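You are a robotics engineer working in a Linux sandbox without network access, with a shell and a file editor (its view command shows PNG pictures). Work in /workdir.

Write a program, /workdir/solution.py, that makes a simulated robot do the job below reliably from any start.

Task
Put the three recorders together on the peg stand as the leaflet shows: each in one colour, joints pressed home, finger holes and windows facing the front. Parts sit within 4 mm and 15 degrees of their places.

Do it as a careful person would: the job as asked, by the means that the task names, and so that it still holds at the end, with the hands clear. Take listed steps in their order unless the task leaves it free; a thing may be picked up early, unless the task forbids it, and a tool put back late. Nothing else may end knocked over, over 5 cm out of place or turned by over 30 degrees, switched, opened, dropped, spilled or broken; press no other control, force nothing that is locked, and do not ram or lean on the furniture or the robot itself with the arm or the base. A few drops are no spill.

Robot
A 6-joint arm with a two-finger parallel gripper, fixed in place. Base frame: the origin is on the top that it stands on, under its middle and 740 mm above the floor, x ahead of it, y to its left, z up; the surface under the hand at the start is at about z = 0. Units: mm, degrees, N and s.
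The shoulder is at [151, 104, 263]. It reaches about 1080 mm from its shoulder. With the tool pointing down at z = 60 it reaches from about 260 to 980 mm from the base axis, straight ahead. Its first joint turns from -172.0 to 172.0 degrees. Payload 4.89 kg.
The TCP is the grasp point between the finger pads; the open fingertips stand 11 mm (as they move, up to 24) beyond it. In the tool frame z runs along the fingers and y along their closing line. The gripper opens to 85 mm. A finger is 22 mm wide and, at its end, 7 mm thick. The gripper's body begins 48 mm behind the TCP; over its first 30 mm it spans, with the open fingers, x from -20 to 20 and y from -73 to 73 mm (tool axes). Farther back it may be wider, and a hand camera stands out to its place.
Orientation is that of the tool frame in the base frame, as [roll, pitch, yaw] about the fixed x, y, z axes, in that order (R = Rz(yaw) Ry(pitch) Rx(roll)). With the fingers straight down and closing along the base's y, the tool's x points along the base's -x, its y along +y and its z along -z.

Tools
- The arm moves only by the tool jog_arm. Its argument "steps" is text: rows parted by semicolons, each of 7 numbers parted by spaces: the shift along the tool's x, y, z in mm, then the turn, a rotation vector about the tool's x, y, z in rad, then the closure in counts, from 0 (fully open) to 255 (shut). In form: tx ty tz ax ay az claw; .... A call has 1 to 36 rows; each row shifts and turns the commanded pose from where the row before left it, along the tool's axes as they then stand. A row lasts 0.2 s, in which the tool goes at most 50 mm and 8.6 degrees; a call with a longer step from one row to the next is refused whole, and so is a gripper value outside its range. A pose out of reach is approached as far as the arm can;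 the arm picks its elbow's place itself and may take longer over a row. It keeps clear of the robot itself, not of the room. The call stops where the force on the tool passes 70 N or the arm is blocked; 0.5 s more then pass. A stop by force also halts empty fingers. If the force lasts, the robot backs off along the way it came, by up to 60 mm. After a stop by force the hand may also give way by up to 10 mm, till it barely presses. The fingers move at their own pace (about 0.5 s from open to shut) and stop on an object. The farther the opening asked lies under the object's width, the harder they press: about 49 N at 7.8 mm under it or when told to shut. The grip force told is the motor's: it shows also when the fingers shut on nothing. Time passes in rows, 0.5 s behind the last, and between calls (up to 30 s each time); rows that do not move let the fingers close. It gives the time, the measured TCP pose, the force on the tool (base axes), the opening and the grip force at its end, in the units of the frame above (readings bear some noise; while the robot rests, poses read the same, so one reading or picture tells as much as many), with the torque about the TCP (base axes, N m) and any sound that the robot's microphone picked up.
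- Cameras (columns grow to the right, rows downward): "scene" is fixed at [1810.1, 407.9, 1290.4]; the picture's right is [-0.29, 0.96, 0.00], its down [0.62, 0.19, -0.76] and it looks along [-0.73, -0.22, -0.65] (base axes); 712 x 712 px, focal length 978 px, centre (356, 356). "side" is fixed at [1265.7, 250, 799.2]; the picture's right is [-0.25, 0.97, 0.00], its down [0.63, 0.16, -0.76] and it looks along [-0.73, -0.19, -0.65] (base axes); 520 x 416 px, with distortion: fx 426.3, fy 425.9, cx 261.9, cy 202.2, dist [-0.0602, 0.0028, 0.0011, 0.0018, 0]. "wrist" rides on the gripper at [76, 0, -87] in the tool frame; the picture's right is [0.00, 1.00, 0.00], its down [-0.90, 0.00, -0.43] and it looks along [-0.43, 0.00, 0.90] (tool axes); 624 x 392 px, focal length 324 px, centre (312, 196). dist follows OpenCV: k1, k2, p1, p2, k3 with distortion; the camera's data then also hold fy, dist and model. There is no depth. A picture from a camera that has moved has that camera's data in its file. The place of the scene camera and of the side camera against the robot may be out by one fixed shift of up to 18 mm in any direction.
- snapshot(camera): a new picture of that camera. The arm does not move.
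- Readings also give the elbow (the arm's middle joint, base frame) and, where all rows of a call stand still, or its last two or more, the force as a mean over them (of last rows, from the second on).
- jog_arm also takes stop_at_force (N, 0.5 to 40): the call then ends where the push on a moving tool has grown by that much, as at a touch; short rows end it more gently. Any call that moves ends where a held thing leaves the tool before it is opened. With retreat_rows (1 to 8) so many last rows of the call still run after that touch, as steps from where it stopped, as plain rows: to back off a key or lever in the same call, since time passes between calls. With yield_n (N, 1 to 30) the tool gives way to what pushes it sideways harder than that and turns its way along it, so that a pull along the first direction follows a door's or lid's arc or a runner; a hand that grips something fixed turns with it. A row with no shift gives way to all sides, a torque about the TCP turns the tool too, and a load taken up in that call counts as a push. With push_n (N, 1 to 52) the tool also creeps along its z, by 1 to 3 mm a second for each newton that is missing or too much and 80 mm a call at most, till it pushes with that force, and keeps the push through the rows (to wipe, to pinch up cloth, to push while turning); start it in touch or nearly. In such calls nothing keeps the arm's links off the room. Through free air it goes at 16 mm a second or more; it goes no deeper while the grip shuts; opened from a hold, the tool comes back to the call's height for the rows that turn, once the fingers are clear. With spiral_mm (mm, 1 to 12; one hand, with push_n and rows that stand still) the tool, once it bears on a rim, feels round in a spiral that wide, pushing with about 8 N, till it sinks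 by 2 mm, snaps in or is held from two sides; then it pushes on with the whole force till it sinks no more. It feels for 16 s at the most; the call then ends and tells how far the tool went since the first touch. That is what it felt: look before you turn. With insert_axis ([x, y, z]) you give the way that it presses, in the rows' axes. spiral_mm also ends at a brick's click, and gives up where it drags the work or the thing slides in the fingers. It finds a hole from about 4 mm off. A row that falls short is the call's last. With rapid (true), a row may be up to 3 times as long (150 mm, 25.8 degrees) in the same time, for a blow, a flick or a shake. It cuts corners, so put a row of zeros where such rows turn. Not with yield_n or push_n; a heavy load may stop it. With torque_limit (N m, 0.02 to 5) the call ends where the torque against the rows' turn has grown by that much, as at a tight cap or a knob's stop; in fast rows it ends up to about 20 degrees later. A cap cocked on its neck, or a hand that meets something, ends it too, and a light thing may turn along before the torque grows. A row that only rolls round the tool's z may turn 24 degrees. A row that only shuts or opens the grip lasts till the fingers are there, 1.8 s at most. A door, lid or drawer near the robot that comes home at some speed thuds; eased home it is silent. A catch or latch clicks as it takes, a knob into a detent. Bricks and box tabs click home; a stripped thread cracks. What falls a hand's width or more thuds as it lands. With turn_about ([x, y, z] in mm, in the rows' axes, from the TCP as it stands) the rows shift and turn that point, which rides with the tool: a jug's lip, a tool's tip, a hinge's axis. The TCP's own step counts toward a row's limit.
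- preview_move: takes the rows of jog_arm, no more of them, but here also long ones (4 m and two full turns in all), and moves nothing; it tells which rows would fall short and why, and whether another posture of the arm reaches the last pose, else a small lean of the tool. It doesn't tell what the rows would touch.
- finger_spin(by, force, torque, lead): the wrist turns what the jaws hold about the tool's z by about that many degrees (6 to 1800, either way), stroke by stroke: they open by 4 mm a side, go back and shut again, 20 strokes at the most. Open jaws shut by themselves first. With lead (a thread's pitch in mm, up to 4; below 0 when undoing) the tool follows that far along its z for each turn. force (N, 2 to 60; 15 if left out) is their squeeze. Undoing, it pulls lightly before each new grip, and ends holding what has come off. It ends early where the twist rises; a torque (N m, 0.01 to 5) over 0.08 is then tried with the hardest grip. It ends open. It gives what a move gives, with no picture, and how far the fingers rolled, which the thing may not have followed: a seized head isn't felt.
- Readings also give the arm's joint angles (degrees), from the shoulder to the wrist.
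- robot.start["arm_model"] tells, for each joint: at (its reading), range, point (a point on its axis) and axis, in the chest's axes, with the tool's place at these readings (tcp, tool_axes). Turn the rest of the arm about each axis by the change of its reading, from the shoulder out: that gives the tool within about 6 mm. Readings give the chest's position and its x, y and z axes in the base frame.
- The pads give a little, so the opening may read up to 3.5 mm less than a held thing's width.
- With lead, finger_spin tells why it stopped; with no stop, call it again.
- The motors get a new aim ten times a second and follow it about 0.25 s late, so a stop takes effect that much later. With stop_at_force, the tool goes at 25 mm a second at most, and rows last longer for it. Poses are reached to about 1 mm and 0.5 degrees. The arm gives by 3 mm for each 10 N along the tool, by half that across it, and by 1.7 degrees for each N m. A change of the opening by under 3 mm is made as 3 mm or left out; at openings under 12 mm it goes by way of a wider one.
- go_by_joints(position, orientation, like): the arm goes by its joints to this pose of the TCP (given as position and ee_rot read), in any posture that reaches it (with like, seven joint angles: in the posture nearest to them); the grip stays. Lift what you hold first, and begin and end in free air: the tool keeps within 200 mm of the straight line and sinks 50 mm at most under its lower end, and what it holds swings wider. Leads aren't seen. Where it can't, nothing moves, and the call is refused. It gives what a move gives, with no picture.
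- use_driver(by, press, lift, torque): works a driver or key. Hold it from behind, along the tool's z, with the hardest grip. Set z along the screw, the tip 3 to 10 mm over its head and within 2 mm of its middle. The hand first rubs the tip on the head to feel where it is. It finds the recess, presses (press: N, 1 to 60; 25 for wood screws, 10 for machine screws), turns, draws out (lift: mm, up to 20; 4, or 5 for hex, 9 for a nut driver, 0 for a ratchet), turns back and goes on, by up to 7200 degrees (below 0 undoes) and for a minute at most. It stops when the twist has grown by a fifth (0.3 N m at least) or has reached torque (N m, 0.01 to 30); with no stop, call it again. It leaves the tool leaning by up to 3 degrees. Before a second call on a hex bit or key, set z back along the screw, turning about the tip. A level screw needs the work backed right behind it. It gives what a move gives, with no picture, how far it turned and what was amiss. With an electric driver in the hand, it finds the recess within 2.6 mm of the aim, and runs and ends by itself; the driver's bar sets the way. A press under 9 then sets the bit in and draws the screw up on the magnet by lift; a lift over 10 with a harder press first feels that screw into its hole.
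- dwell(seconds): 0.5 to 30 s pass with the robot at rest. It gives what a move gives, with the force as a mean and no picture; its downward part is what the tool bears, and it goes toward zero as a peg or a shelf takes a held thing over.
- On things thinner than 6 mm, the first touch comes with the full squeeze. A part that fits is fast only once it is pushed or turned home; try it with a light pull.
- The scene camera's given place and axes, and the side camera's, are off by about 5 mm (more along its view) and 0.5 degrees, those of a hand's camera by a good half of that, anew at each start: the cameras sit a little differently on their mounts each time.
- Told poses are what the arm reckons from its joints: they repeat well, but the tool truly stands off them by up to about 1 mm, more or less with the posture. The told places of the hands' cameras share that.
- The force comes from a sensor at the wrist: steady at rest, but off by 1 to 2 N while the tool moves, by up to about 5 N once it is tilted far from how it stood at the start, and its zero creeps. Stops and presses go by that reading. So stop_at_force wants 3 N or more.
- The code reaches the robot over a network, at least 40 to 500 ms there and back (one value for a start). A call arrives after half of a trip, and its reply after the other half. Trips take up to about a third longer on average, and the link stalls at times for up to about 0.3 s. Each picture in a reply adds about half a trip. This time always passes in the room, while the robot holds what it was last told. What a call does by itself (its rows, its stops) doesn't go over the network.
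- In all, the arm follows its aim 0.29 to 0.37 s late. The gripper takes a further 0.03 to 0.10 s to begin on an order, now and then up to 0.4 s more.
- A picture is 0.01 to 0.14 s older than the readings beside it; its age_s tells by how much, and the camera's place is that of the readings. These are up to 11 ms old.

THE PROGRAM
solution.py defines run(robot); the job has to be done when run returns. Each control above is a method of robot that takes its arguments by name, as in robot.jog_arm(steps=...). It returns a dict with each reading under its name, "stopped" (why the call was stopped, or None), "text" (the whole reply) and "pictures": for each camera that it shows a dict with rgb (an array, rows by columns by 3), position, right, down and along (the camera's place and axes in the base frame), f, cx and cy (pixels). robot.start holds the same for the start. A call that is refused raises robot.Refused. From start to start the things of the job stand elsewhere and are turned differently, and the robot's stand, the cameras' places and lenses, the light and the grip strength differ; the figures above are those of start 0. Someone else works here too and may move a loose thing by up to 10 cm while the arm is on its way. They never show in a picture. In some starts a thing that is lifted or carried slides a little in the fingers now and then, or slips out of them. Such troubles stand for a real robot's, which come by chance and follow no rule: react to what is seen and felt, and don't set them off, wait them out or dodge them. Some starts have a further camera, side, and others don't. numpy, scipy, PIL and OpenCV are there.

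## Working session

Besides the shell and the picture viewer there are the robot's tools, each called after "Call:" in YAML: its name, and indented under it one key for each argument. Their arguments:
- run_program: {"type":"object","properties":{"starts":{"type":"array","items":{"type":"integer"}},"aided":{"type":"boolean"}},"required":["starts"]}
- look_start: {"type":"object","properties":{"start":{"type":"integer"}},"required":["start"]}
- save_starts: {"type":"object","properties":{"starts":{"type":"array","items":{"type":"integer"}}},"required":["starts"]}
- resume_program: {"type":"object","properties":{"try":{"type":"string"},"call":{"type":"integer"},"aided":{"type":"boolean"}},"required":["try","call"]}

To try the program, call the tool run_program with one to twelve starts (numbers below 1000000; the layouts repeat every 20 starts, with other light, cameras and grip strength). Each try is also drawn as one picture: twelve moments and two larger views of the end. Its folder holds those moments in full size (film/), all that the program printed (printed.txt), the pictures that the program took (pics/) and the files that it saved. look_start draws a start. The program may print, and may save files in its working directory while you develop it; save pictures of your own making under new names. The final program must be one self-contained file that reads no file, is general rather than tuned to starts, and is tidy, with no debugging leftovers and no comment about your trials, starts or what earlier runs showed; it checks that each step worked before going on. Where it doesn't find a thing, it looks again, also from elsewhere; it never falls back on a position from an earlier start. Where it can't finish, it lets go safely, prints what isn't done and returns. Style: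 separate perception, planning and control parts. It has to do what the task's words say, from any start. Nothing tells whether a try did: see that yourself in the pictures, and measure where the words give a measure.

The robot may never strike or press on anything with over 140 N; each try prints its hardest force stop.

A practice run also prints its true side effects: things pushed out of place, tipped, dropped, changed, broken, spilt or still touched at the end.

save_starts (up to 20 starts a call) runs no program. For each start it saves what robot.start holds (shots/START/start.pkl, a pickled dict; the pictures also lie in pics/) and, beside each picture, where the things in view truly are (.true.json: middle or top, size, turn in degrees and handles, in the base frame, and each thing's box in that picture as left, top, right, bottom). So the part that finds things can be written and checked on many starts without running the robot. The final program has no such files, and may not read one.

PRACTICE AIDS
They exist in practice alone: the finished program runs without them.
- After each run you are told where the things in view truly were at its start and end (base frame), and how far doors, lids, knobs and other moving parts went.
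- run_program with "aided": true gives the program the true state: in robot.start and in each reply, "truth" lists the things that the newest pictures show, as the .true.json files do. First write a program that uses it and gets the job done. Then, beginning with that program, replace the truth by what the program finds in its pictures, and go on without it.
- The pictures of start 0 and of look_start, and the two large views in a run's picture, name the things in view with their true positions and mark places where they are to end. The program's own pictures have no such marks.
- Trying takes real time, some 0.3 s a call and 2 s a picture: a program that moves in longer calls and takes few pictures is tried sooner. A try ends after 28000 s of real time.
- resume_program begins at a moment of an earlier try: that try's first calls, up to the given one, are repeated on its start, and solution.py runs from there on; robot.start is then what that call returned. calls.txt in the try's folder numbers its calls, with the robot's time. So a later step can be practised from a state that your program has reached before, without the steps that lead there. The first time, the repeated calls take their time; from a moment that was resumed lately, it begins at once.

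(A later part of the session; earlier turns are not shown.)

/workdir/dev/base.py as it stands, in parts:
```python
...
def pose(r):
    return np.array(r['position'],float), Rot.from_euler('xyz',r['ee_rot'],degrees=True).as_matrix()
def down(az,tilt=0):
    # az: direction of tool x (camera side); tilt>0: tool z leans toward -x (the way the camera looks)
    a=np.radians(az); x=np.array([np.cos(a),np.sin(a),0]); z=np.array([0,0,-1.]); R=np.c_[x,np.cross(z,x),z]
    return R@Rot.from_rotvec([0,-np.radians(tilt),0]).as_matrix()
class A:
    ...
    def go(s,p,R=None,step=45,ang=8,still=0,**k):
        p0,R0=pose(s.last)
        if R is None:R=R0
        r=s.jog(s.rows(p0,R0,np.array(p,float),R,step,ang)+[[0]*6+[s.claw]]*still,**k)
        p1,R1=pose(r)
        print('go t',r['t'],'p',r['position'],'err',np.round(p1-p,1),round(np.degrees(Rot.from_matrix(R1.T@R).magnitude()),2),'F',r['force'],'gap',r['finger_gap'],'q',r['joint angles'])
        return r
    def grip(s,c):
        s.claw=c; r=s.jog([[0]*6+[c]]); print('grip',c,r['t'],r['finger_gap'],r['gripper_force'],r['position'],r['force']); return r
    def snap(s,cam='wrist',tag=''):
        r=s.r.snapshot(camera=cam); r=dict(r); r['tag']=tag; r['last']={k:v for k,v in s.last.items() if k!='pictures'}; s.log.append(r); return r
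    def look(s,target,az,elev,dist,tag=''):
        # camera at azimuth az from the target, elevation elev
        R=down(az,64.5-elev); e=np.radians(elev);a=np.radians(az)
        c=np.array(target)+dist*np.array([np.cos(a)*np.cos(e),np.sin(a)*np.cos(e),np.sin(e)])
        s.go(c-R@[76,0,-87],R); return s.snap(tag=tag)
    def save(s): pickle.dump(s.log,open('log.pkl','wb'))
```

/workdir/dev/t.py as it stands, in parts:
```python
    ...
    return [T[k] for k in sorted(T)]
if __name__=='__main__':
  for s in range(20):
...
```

```bash
cd /workdir; ls runs/003_start0 runs/003_start0/pics; head -c 2500 runs/003_start0/printed.txt; head -c 600 runs/003_start0/calls.txt; cat > dev/mont.py <<'E'
import cv2,sys,numpy as np
def mont(ims,cols,out,scale=1,labels=None):
    ims=[cv2.imread(i) if isinstance(i,str) else i for i in ims]
    if scale!=1: ims=[cv2.resize(i,None,fx=scale,fy=scale,interpolation=cv2.INTER_CUBIC if scale>1 else cv2.INTER_AREA) for i in ims]
    h=max(i.shape[0] for i in ims);w=max(i.shape[1] for i in ims)
    rows=-(-len(ims)//cols); M=np.zeros((rows*h,cols*w,3),np.uint8)
    for k,i in enumerate(ims):
        M[k//cols*h:k//cols*h+i.shape[0],k%cols*w:k%cols*w+i.shape[1]]=i
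        if labels: cv2.putText(M,str(labels[k]),(k%cols*w+3,k//cols*h+14),0,0.5,(0,255,255),1)
    cv2.imwrite(out,M)
if __name__=='__main__':
    mont(sys.argv[3:],int(sys.argv[1]),'/workdir/dev/z.png',float(sys.argv[2]),[a.split('/')[-1][:-4] for a in sys.argv[3:]])
E
python3 dev/mont.py 3 1 $(ls runs/003_start0/pics/*wrist.png | sed -n 3,11p)
```

```text
runs/003_start0:
calls.txt
film
film.png
log.pkl
pics
printed.txt
solution.py

runs/003_start0/pics:
000_scene.json
000_scene.png
000_side.json
000_side.png
000_wrist.json
000_wrist.png
002_wrist.json
002_wrist.png
005_wrist.json
005_wrist.png
008_wrist.json
008_wrist.png
010_wrist.json
010_wrist.png
012_wrist.json
012_wrist.png
016_wrist.json
016_wrist.png
019_wrist.json
019_wrist.png
022_wrist.json
022_wrist.png
024_wrist.json
024_wrist.png
026_wrist.json
026_wrist.png
030_side.json
030_side.png
031_scene.json
031_scene.png
033_side.json
033_side.png
034_scene.json
034_scene.png
036_side.json
036_side.png
037_wrist.json
037_wrist.png
039_side.json
039_side.png
040_wrist.json
040_wrist.png
042_side.json
042_side.png
043_wrist.json
043_wrist.png
046_side.json
046_side.png
047_wrist.json
047_wrist.png
['Refused', 'start']
go t 1.1 p [535.5, -236.7, 384.5] err [-0.1  0.4 -0.4] 0.0 F [0.4, 0.1, -0.8] gap 85.2 q [-41.0, 3.6, 0.0, 95.3, 99.0, 90.1, -41.0]
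1.4665138721466064 dict_keys(['stopped', 'text', 't', 'position', 'ee_rot', 'force', 'ft_torque', 'finger_gap', 'gripper_force', 'joint angles', 'elbow', "joints allow a turn about the tool's z of", 'chest position', 'chest axes', 'truth', 'pictures']) dict_keys([]) t: 1.1
position: [535.5, -236.7, 384.5]
ee_rot: [-179.9, 0.0, 180.0]
force: [0.4, 0.1, -0.8]
ft_torque: [-0.01, 0.06, -0.03]
finger_gap: 85.2
gripper_force: 0.1
joint angles: [-41.0, 3.6, 0.0, 95.3, 99.0, 90.1, -41.0]
elbow: [84.9, -12.0, 687.0]
joints allow a turn about the tool's z of: [210.0, -130.0]
chest position: [0.0, 0.1, 263.0]
chest axes: [[1.0, 0.0, 0.0], [0.0, 1.0, 0.0], [0.0, 0.0, 1.0]]
1.0675404071807861 dict_keys(['stopped', 'text', 'taken', 'truth', 'pictures', 'tag', 'last']) taken
would fall short: row 2 (row 2: joint 3 at its end (1 is at the shoulder); short by 626.0 mm and 0.0 degrees; no clear posture reaches the last pose from here)
go t 4.0 p [364.7, 165.1, 295.3] err [-0.5  0.1  0.4] 0.41 F [0.5, -0.2, 0.2] gap 85.2 q [6.0, -20.7, 0.0, 128.9, 107.7, 90.3, 6.0]
go t 7.4 p [458.6, 135.7, 158.6] err [-0.4  1.1 -0.3] 0.4 F [-0.3, 0.1, 0.7] gap 85.2 q [0.3, 4.2, 0.0, 132.6, 136.9, 90.1, -89.7]
go t 9.2 p [493.0, 113.3, 155.7] err [ 0.3  0.3 -0.3] 0.23 F [0.1, 0.7, 0.3] gap 85.2 q [-10.7, 11.1, 0.0, 122.9, 120.1, 76.2, -135.3]
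go t 10.8 p [524.6, 64.0, 126.8] err [ 0.4 -0.6  0.1] 0.29 F [1.3, 1.4, -0.2] gap 85.2 q [-21.9, 27.1, 0.0, 108.4, 96.6, 66.0, -153.5]
go t 13.0 p [600.4, -49.2, 351.0] err [0.4 0.8 1. ] 0.2 F [0.0, 0.3, -0.3] gap 85.2 q [-19.5, 6.1, 0.0, 97.6, 103.7, 90.0, -139.7]
go t 14.7 p [576.6, -65.7, 305.9] err [19.2 14.3 33.6] 26.52 F [0.1, 0.0, 0.7] gap 85.2 q [-21.8, 6.3, 0.0, 103.5, 107.2, 90.8, -175.3]
go t 15.8 p [587.5, -57.6, 305.9] err [-112.5  -57.6    5.9] 25.21 F [-0.2, -0.3, 0.4] gap 85.2 q [-20.3, 7.6, 0.0, 102.1, 107.3, 91.2, -175.2]
go t 16.7 p [587.7, -58.9, 300.9] err [ 26.2  93.2 159.4] 39.3 F [0.0, -0.2, 0.3] gap 85.2 q [-20.3, 8.4, 0.0, 101.8, 106.7, 91.3, -175.2]
go t 18.9 p [533.0, -193.7, 141.1] err [-0.1 -0.3 -0.4] 0.31 F [0.8, 1.5, 0.0] gap 85.2 q [-42.9, 32.7, 0.0, 93.3, 87.9, 78.9, -166.8]
go t 20.3 p [458.8, -262.9, 174.6] err [-0.   0.2  0.4] 0.1 F [0.4, 1.6, -0.6] gap 85.2 q [-57.3, 24.9, 0.0, 100.4, 88.1, 75.7, -162.1]
go t 22.3 p [494.0, -237.7, 174.2] err [-24.7 -17.3   0. ] 22.1 1.1 s jog_arm
2 1.2 s snapshot
3 1.3 s preview_move
4 4.0 s jog_arm
5 4.1 s snapshot
6 7.4 s jog_arm
7 7.4 s snapshot
8 9.2 s jog_arm
9 9.3 s snapshot
10 10.8 s jog_arm
11 10.9 s snapshot
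12 13.0 s jog_arm
13 14.7 s jog_arm
14 14.8 s snapshot
15 15.8 s jog_arm
16 16.7 s jog_arm
17 16.8 s snapshot
18 18.9 s jog_arm
19 19.0 s snapshot
20 20.3 s jog_arm
21 20.4 s snapshot
22 22.3 s jog_arm
23 22.4 s snapshot
24 24.8 s jog_arm
25 27.3 s jog_arm
26 27.4 s snapshot
27 27.5 s snapshot
28 31.6 s jog_arm
29 31.7 s snapshot
30 31.8 s snapshot
31 33.0 s jog_arm
32 33.0 s snapshot
33 33.2 s snapshot
34 
```

View /workdir/dev/z.png

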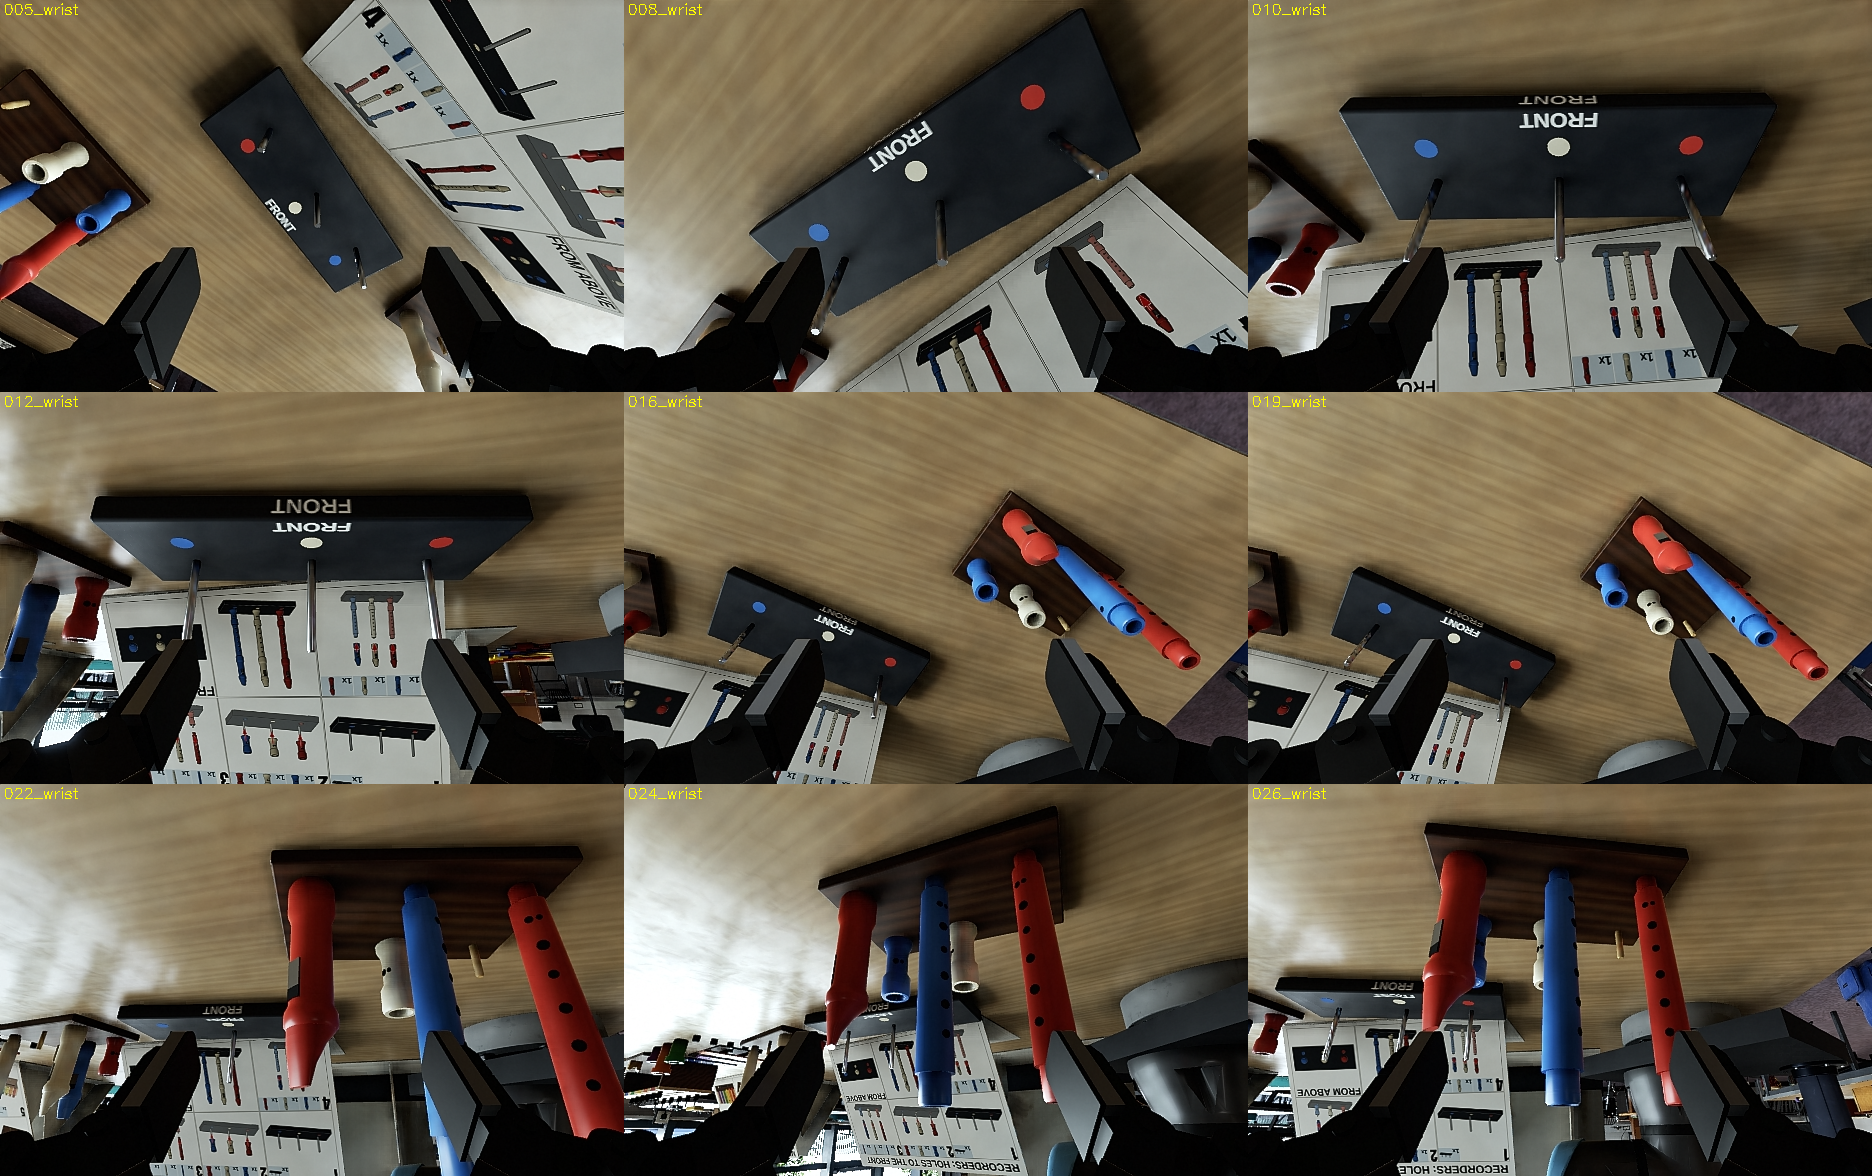

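View /workdir/runs/003_start0/film.png

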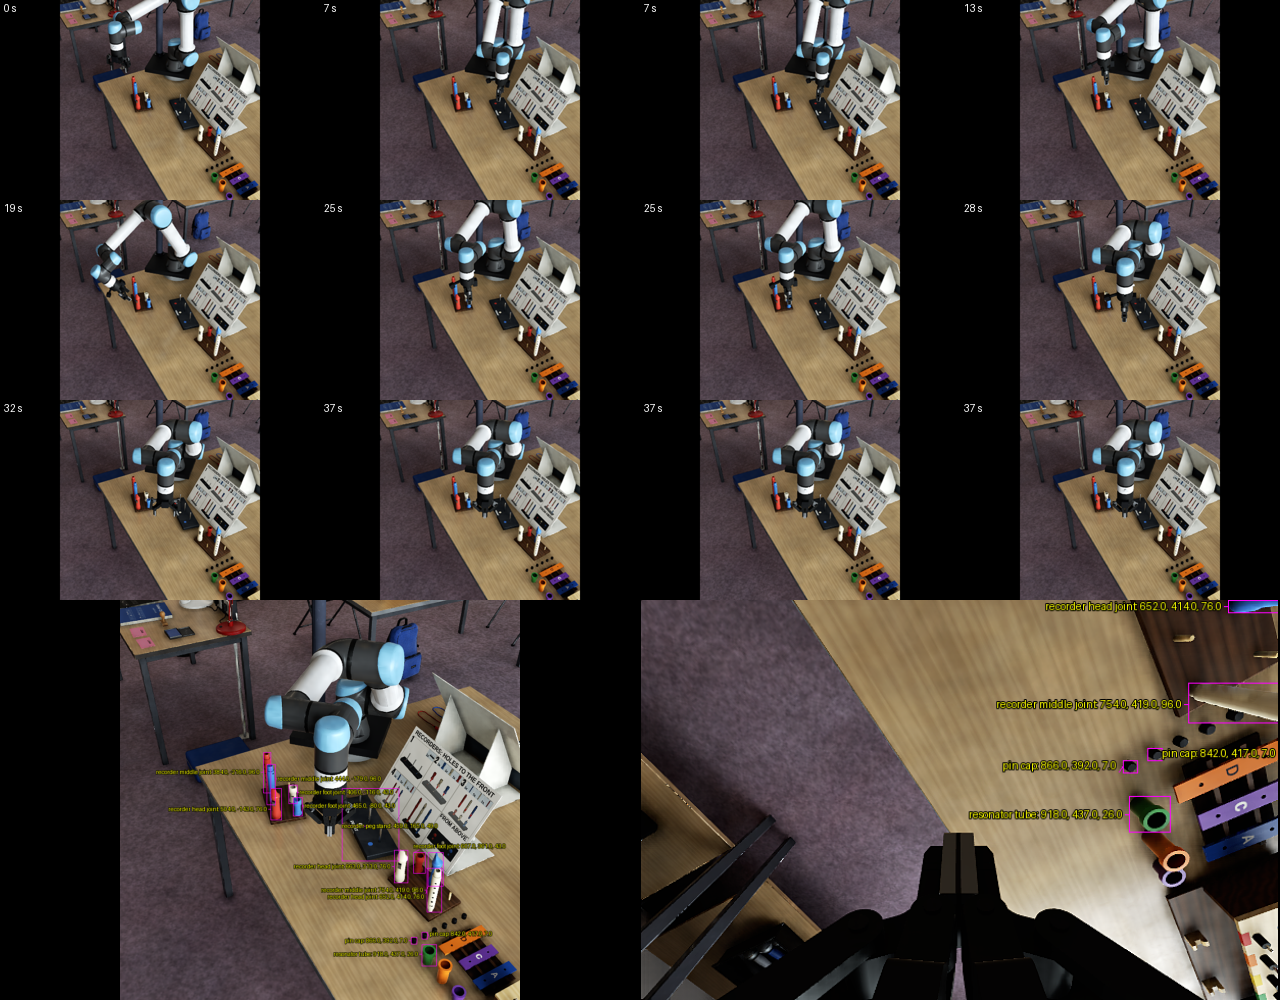

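```bash
cd /workdir; cat > dev/u.py <<'E'
import sys; sys.path.insert(0,'/workdir/dev')
from base import *
from mont import mont
import cv2
def proj(c,P):
    d=np.asarray(P,float)-c['position']; z=d@c['along']; x=d@c['right']/z; y=d@c['down']/z
    if 'dist' in c:
        k1,k2,p1,p2,k3=c['dist']; r=x*x+y*y; g=1+k1*r+k2*r*r+k3*r**3
        x,y=x*g+2*p1*x*y+p2*(r+2*x*x),y*g+p1*(r+2*y*y)+2*p2*x*y
    return np.stack([c['cx']+c['f']*x-.5,c['cy']+c.get('fy',c['f'])*y-.5],-1)
def rect(c,o,u,v,ur,vr,s,gamma=1,grid=10):
    U,V=np.meshgrid(np.arange(ur[0],ur[1],1/s),np.arange(vr[1],vr[0],-1/s))
    m=proj(c,np.array(o)+U[...,None]*u+V[...,None]*v).astype(np.float32)
    im=cv2.remap(c['rgb'][:,:,::-1],m[...,0],m[...,1],cv2.INTER_CUBIC)
    im=(255*(im/255.)**gamma).astype(np.uint8); g=im.copy()
    if grid:
      for a in range(-500,500,grid):
        x=int(round((a-ur[0])*s)); y=int(round((vr[1]-a)*s))
        cv2.line(g,(x,0),(x,9999),(0,255,0),1); cv2.line(g,(0,y),(9999,y),(0,255,0),1)
      im=cv2.addWeighted(im,.75,g,.25,0)
      for a in range(-500,500,grid):
        x=int((a-ur[0])*s); y=int((vr[1]-a)*s)
        cv2.putText(im,str(a),(x-6,10),0,.35,(0,255,255),1);cv2.putText(im,str(a),(0,y+3),0,.35,(0,255,255),1)
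    return im
E
cat > dev/a.py <<'E'
from u import *
L=pickle.load(open('/workdir/runs/003_start0/log.pkl','rb'))
ims=[]
for r in L:
    if 'side' in r['pictures']:
        p,R=pose(r['last']); c=r['pictures']['side']
        u=R[:,0] if abs(R[:,0]@c['right'])>.7 else R[:,1]
        ims.append(rect(c,p,u,-R[:,2],(-100,120),(-40,220),2.4,.45,20))
    if 'scene' in r['pictures'] and len(ims)==1:
        p,R=pose(r['last']); c=r['pictures']['scene']
        ims.append(rect(c,p,R[:,0],-R[:,2],(-100,120),(-40,220),2.4,.45,20))
ims=[ims[i] for i in (0,2,4,5)]
for s in (8,6,16,15):
    r=pickle.load(open(f'/workdir/shots/{s}/start.pkl','rb'));p,R=pose(r); c=r['pictures']['scene']
    d=p-c['position']; d[2]=0; d/=np.linalg.norm(d); u=np.cross([0,0,1],d); print(s,u@R)
    ims.append(rect(c,p,u,-R[:,2],(-100,120),(-40,220),2.4,.45,20))
mont(ims,4,'/workdir/dev/z.png')
E
python3 dev/a.py
```

```text
8 [0.96853217 0.24888265 0.00169041]
6 [ 9.76589321e-01 -2.15112290e-01  2.63436577e-17]
16 [ 6.09430864e-01 -7.92839216e-01  9.70948008e-17]
15 [ 7.34977898e-01 -6.78091063e-01 -8.30422050e-17]
```

View /workdir/dev/z.png

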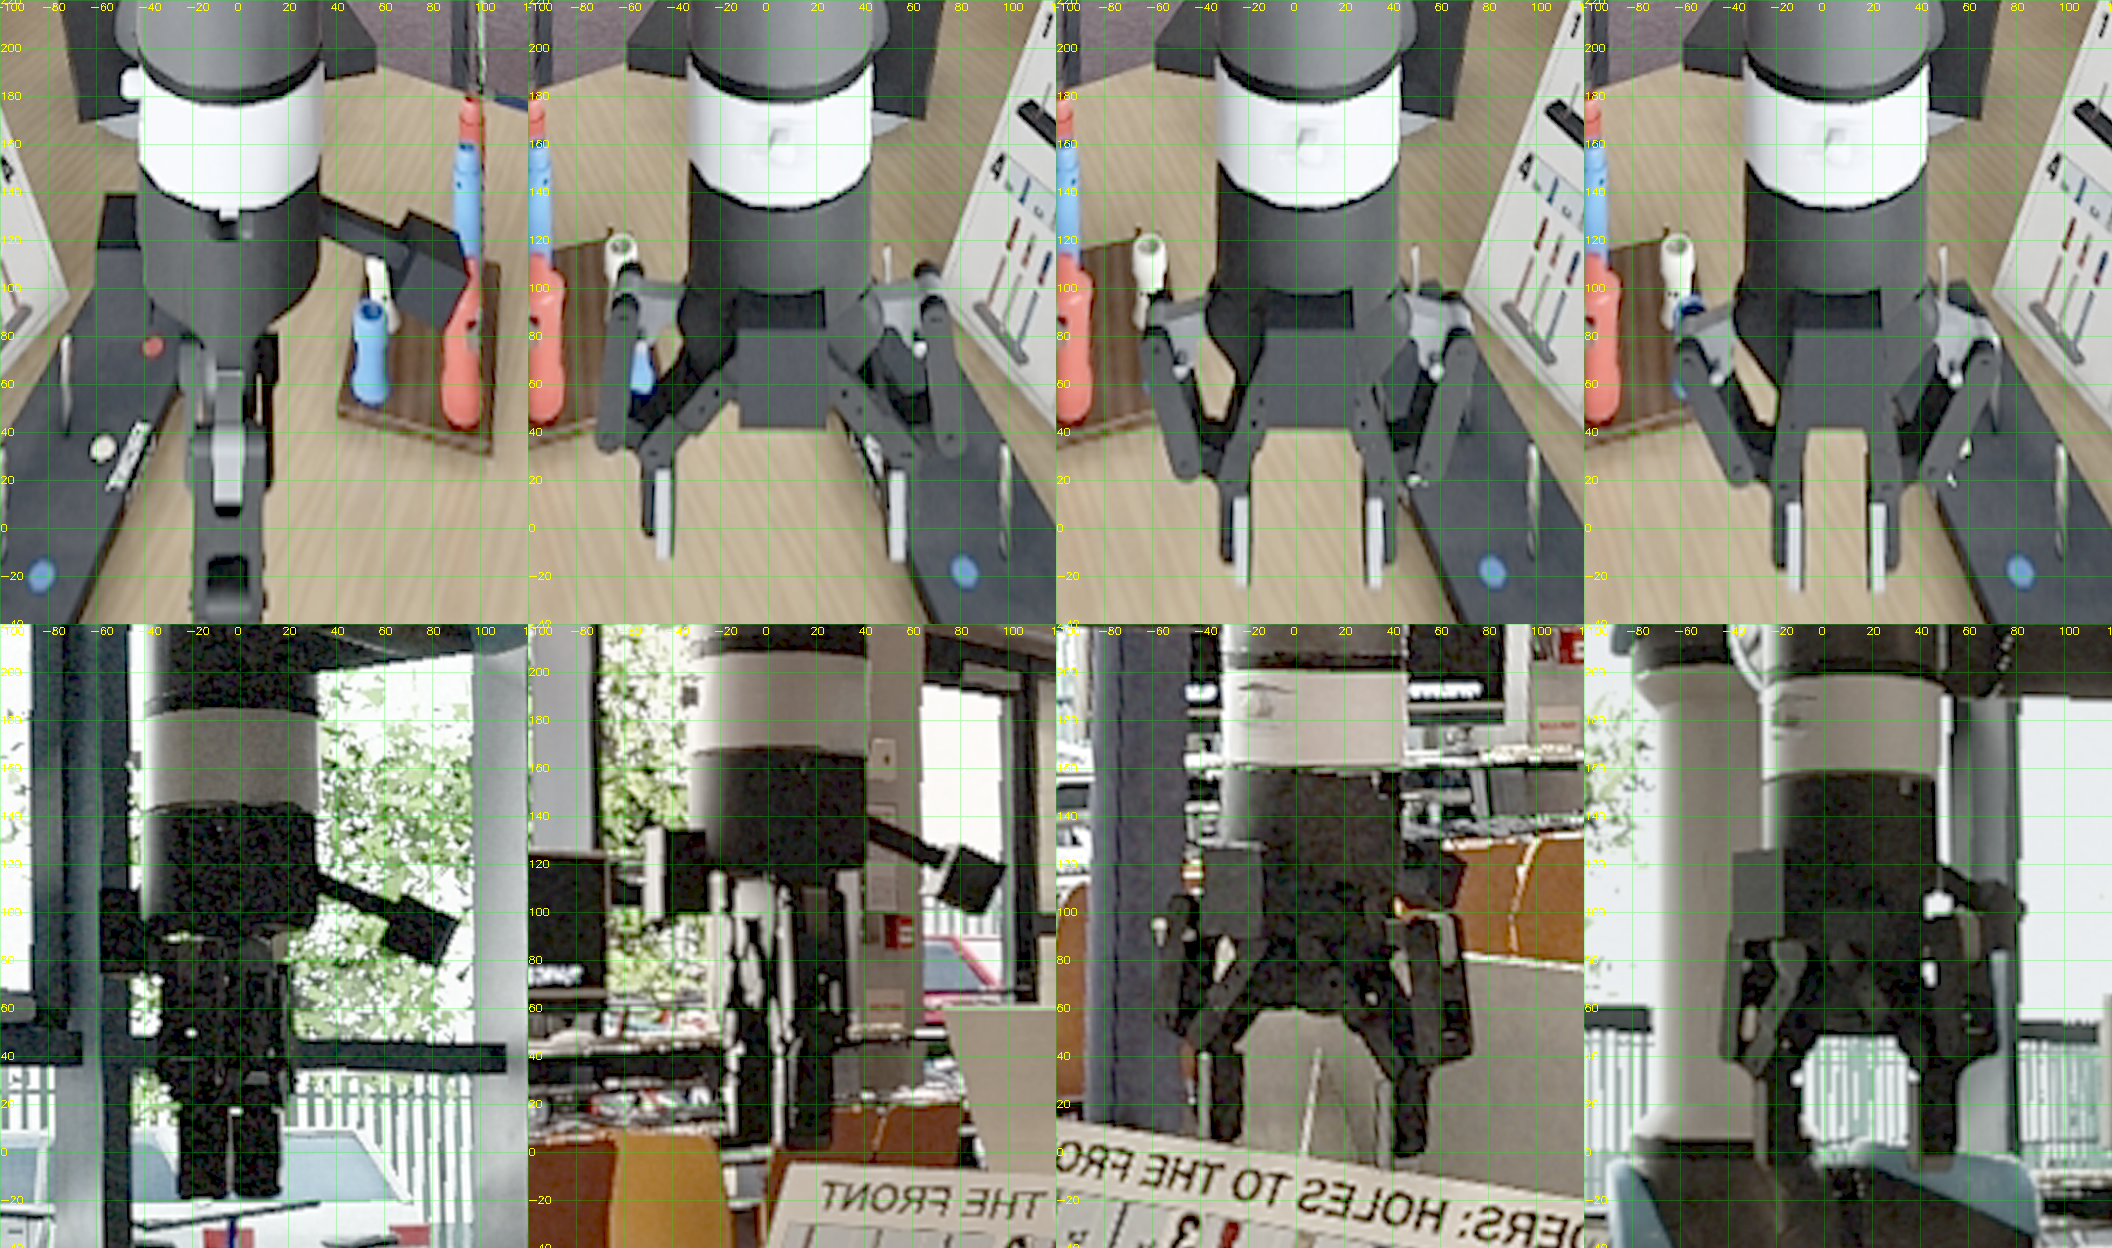

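```bash
cd /workdir; cat dev/base.py > solution.py; cat >> solution.py <<'E'
def find(r,name,xy):
    T=[t for t in r['truth'] if name in t['name']] if isinstance(r['truth'],list) else [t for t in r['truth']['things'] if name in t['name']]
    t=min(T,key=lambda t:np.hypot(*(np.array(t['centre'][:2])-xy))); print('   T',t['name'],t['centre'],t['yaw'],t['tilt'],t['foot_top_z']); return t
def cl(g): return int(round((85.2-g)*3))
def run(robot):
    a=A(robot)
    # calibration views of the stand
    for az,el,d in ((180,65,400),(90,65,380),(30,70,400),(120,75,330),(210,60,300),(270,65,220),(303,45,230),(303,20,250),(303,80,300)):
        a.look([459,165,30],az,el,d,'stand')
    a.go([504,-143,300],down(300))
    # side views of the first board
    for az in (300,265,230,195,160):
        a.look([444,-179,100],az,30 if az>200 else 45,270,'board')
    a.go([504,-143,300],down(120))
    a.look([465,-80,45],100,45,200,'foot')
    a.look([465,-80,45],60,30,190,'foot')
    a.look([504,-143,90],20,15,200,'head')
    a.look([504,-143,90],0,15,200,'head')
    a.go([504,-143,260],down(30))
    a.grip(cl(50))
    a.snap()
    a.go([504,-143,115],down(30),step=20)
    a.snap()
    a.grip(255); r=a.snap(); print(r['truth']); find(r,'head',[504,-143])
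    a.go([504,-143,250],down(30),step=20); r=a.snap(); find(r,'head',[504,-143])
    a.save()
E
```

```text
(no output)
```

Call:
run_program:
  starts: [0]
  aided: true

```text
start 0: the program ran to its end; ended at 55 s after 47 calls; force stops 0; side effects: wr red head is still touched; picture: runs/004_start0/film.png
truly, at the start (base frame, mm): recorder peg stand middle [459.0, 165.0, 49.0], turned 33.0 degrees; recorder foot joint middle [607.0, 361.0, 43.0], turned -16.0 degrees; recorder foot joint middle [406.0, -116.0, 43.0], turned 91.0 degrees; recorder foot joint middle [465.0, -80.0, 43.0], turned -4.0 degrees; recorder middle joint middle [384.0, -216.0, 96.0], turned 61.0 degrees; recorder head joint middle [504.0, -143.0, 76.0], turned 81.0 degrees; recorder middle joint middle [754.0, 419.0, 96.0], turned 94.0 degrees; recorder head joint middle [663.0, 313.0, 76.0], turned 74.0 degrees; recorder middle joint middle [444.0, -179.0, 96.0], turned -24.0 degrees; recorder head joint middle [652.0, 414.0, 76.0], turned 9.0 degrees; drying board middle [425.0, -148.0, 21.0], turned 31.0 degrees
truly, at the end (base frame, mm): recorder peg stand middle [410.0, 83.0, 49.0], turned 33.0 degrees; recorder foot joint middle [607.0, 361.0, 43.0], turned -16.0 degrees; recorder foot joint middle [406.0, -116.0, 43.0], turned 91.0 degrees; recorder foot joint middle [465.0, -80.0, 43.0], turned -4.0 degrees; recorder middle joint middle [384.0, -216.0, 96.0], turned 61.0 degrees; recorder head joint middle [504.0, -142.0, 211.0], turned 81.0 degrees; recorder middle joint middle [754.0, 419.0, 96.0], turned 94.0 degrees; recorder head joint middle [663.0, 313.0, 76.0], turned 74.0 degrees; recorder middle joint middle [444.0, -179.0,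 96.0], turned -24.0 degrees; recorder head joint middle [652.0, 414.0, 76.0], turned 9.0 degrees; drying board middle [425.0, -148.0, 21.0], turned 31.0 degrees
1 F [3.0, -1.0, 1.4] gap 85.2 q [-15.6, 40.8, 0.0, 82.5, 80.0, 116.1, 154.8]
go t 44.3 p [582.4, -142.5, 142.8] err [ 0.7  0.5 -0.3] 0.17 F [2.9, -0.3, 1.4] gap 85.2 q [-22.1, 44.6, 0.0, 74.7, 72.0, 106.8, 165.3]
go t 46.7 p [503.9, -143.5, 259.7] err [-0.1 -0.5 -0.3] 0.2 F [0.1, -0.5, 0.0] gap 85.2 q [-34.7, 0.3, 0.0, 118.0, 118.1, 89.9, 115.3]
grip 106 48.0 49.9 0.1 [504.0, -143.5, 259.8] [-0.1, -0.4, 0.0]
go t 50.5 p [503.9, -143.8, 114.8] err [-0.1 -0.8 -0.2] 0.3 F [0.2, -0.4, 0.2] gap 49.9 q [-34.7, 15.6, 0.0, 127.8, 143.3, 89.9, 115.3]
grip 255 52.3 30.4 48.7 [503.8, -143.7, 115.2] [0.0, -0.6, 0.1]
[{'name': 'recorder peg stand', 'centre': [410.0, 83.0, 49.0], 'size': [290.0, 110.0, 98.0], 'yaw': 33.0, 'tilt': 0, 'foot_top_z': [0.0, 98.0]}, {'name': 'recorder foot joint', 'centre': [607.0, 361.0, 43.0], 'size': [30.0, 30.0, 62.0], 'yaw': -16.0, 'tilt': 0, 'foot_top_z': [12.0, 74.0]}, {'name': 'recorder foot joint', 'centre': [406.0, -116.0, 43.0], 'size': [30.0, 30.0, 62.0], 'yaw': 91.0, 'tilt': 0, 'foot_top_z': [12.0, 74.0]}, {'name': 'recorder foot joint', 'centre': [465.0, -80.0, 43.0], 'size': [30.0, 30.0, 62.0], 'yaw': -4.0, 'tilt': 0, 'foot_top_z': [12.0, 74.0]}, {'name': 'recorder middle joint', 'centre': [384.0, -216.0, 96.0], 'size': [24.0, 24.0, 168.0], 'yaw': 61.0, 'tilt': 0, 'foot_top_z': [12.0, 180.0]}, {'name': 'recorder head joint', 'centre': [504.0, -143.0, 76.0], 'size': [31.0, 31.0, 128.0], 'yaw': 81.0, 'tilt': 1, 'foot_top_z': [12.0, 140.0]}, {'name': 'recorder middle joint', 'centre': [754.0, 419.0, 96.0], 'size': [24.0, 24.0, 168.0], 'yaw': 94.0, 'tilt': 0, 'foot_top_z': [12.0, 180.0]},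 {'name': 'recorder head joint', 'centre': [663.0, 313.0, 76.0], 'size': [31.0, 31.0, 128.0], 'yaw': 74.0, 'tilt': 0, 'foot_top_z': [12.0, 140.0]}, {'name': 'recorder middle joint', 'centre': [444.0, -179.0, 96.0], 'size': [24.0, 24.0, 168.0], 'yaw': -24.0, 'tilt': 0, 'foot_top_z': [12.0, 180.0]}, {'name': 'recorder head joint', 'centre': [652.0, 414.0, 76.0], 'size': [31.0, 31.0, 128.0], 'yaw': 9.0, 'tilt': 0, 'foot_top_z': [12.0, 140.0]}, {'name': 'drying board', 'centre': [425.0, -148.0, 21.0], 'size': [190.0, 125.0, 42.0], 'yaw': 31.0, 'tilt': 0, 'foot_top_z': [0.0, 42.0]}]
   T recorder head joint [504.0, -143.0, 76.0] 81.0 1 [12.0, 140.0]
go t 54.5 p [503.8, -143.1, 250.4] err [-0.2 -0.1  0.4] 0.1 F [-0.2, -0.5, -1.2] gap 30.4 q [-34.6, 1.0, 0.0, 118.9, 119.8, 89.9, 115.4]
   T recorder head joint [504.0, -142.0, 211.0] 81.0 1 [147.0, 275.0]
```

```bash
cd /workdir; cat > dev/a.py <<'E'
from u import *
L=pickle.load(open('/workdir/runs/004_start0/log.pkl','rb'))
for i,r in enumerate(L):
    p,R=pose(r['last']); c=r['pictures']['wrist']
    print(i,r['last']['t'],r['tag'],p,[t['centre'] for t in r['truth'] if 'stand' in t['name']],np.round(R.T@(c['position']-p),2),np.round(R.T@c['along'],4),c['age_s'])
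mont([r['pictures']['wrist']['rgb'][:,:,::-1] for r in L[9:]],3,'/workdir/dev/z.png',1,range(9,99))
E
python3 dev/a.py
```

```text
0 2.9 stand [364.5 165.2 305.1] [[459.0, 165.0, 49.0]] [ 76.86  -0.74 -87.13] [-4.306e-01  6.000e-04  9.025e-01] 0.038
1 6.1 stand [459.5 250.7 286.4] [[459.0, 165.0, 49.0]] [ 76.91  -0.77 -87.16] [-4.296e-01  7.000e-04  9.029e-01] 0.039
2 8.5 stand [519.4 198.9 312.9] [[459.0, 165.0, 49.0]] [ 76.86  -0.83 -86.87] [-4.295e-01 -7.000e-04  9.030e-01] 0.041
3 11.8 stand [446.1 188.6 248.7] [[459.0, 165.0, 49.0]] [ 77.03  -0.58 -87.02] [-4.297e-01 -1.000e-04  9.030e-01] 0.033
4 15.0 stand [400.5 130.8 209.2] [[459.0, 165.0, 49.0]] [ 76.79  -0.75 -87.1 ] [-0.4305 -0.0013  0.9025] 0.034
5 17.4 stand [459.1 147.5 141.6] [[421.0, 101.0, 49.0]] [ 76.81  -0.83 -87.67] [-0.4309 -0.0011  0.9023] 0.036
6 19.3 stand [493.  112.8 136.4] [[410.0, 83.0, 49.0]] [ 76.87  -0.64 -87.21] [-4.304e-01 -8.000e-04  9.026e-01] 0.04
7 20.9 stand [523.9  64.6 106.8] [[410.0, 83.0, 49.0]] [ 76.89  -0.97 -86.94] [-4.297e-01 -4.000e-04  9.030e-01] 0.034
8 23.4 stand [459.9 163.3 221.1] [[410.0, 83.0, 49.0]] [ 76.93  -0.96 -86.96] [-4.323e-01  5.000e-04  9.018e-01] 0.036
9 27.6 board [ 505.1 -284.5  206.7] [[410.0, 83.0, 49.0]] [ 76.87  -1.07 -87.56] [-0.4315 -0.001   0.9021] 0.036
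10 29.4 board [ 433.6 -299.9  206.9] [[410.0, 83.0, 49.0]] [ 76.63  -0.93 -87.48] [-4.299e-01 -9.000e-04  9.028e-01] 0.04
11 31.3 board [ 366.1 -273.5  206.4] [[410.0, 83.0, 49.0]] [ 76.88  -0.94 -87.17] [-4.310e-01 -6.000e-04  9.023e-01] 0.043
12 33.2 board [ 356.2 -201.6  233.9] [[410.0, 83.0, 49.0]] [ 76.84  -0.88 -87.46] [-0.4308 -0.0013  0.9025] 0.047
13 35.0 board [ 359.4 -148.2  234.4] [[410.0, 83.0, 49.0]] [ 76.81  -0.51 -87.45] [-4.293e-01  1.000e-04  9.031e-01] 0.04
14 38.8 foot [458.6 -39.9 129.3] [[410.0, 83.0, 49.0]] [ 76.61  -0.86 -87.47] [-4.297e-01 -5.000e-04  9.030e-01] 0.031
15 40.8 foot [491.2 -34.7 112.2] [[410.0, 83.0, 49.0]] [ 77.02  -1.01 -87.39] [-4.291e-01  3.000e-04  9.032e-01] 0.034
16 42.9 head [ 576.8 -116.4  142.8] [[410.0, 83.0, 49.0]] [ 76.68  -0.74 -87.  ] [-0.4301 -0.0011  0.9028] 0.027
17 44.3 head [ 582.4 -142.5  142.8] [[410.0, 83.0, 49.0]] [ 76.64  -0.7  -86.97] [-4.302e-01 -4.000e-04  9.028e-01] 0.041
18 48.0  [ 504.  -143.5  259.8] [[410.0, 83.0, 49.0]] [ 77.04  -0.74 -87.2 ] [-0.4298 -0.0011  0.9029] 0.032
19 50.5  [ 503.9 -143.8  114.8] [[410.0, 83.0, 49.0]] [ 76.95  -0.95 -87.4 ] [-4.297e-01  4.000e-04  9.029e-01] 0.044
20 52.3  [ 503.8 -143.7  115.2] [[410.0, 83.0, 49.0]] [ 77.02  -0.8  -86.9 ] [-0.4298 -0.0015  0.903 ] 0.048
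21 54.5  [ 503.8 -143.1  250.4] [[410.0, 83.0, 49.0]] [ 77.31  -0.66 -87.  ] [-0.43   -0.0011  0.9028] 0.017
```

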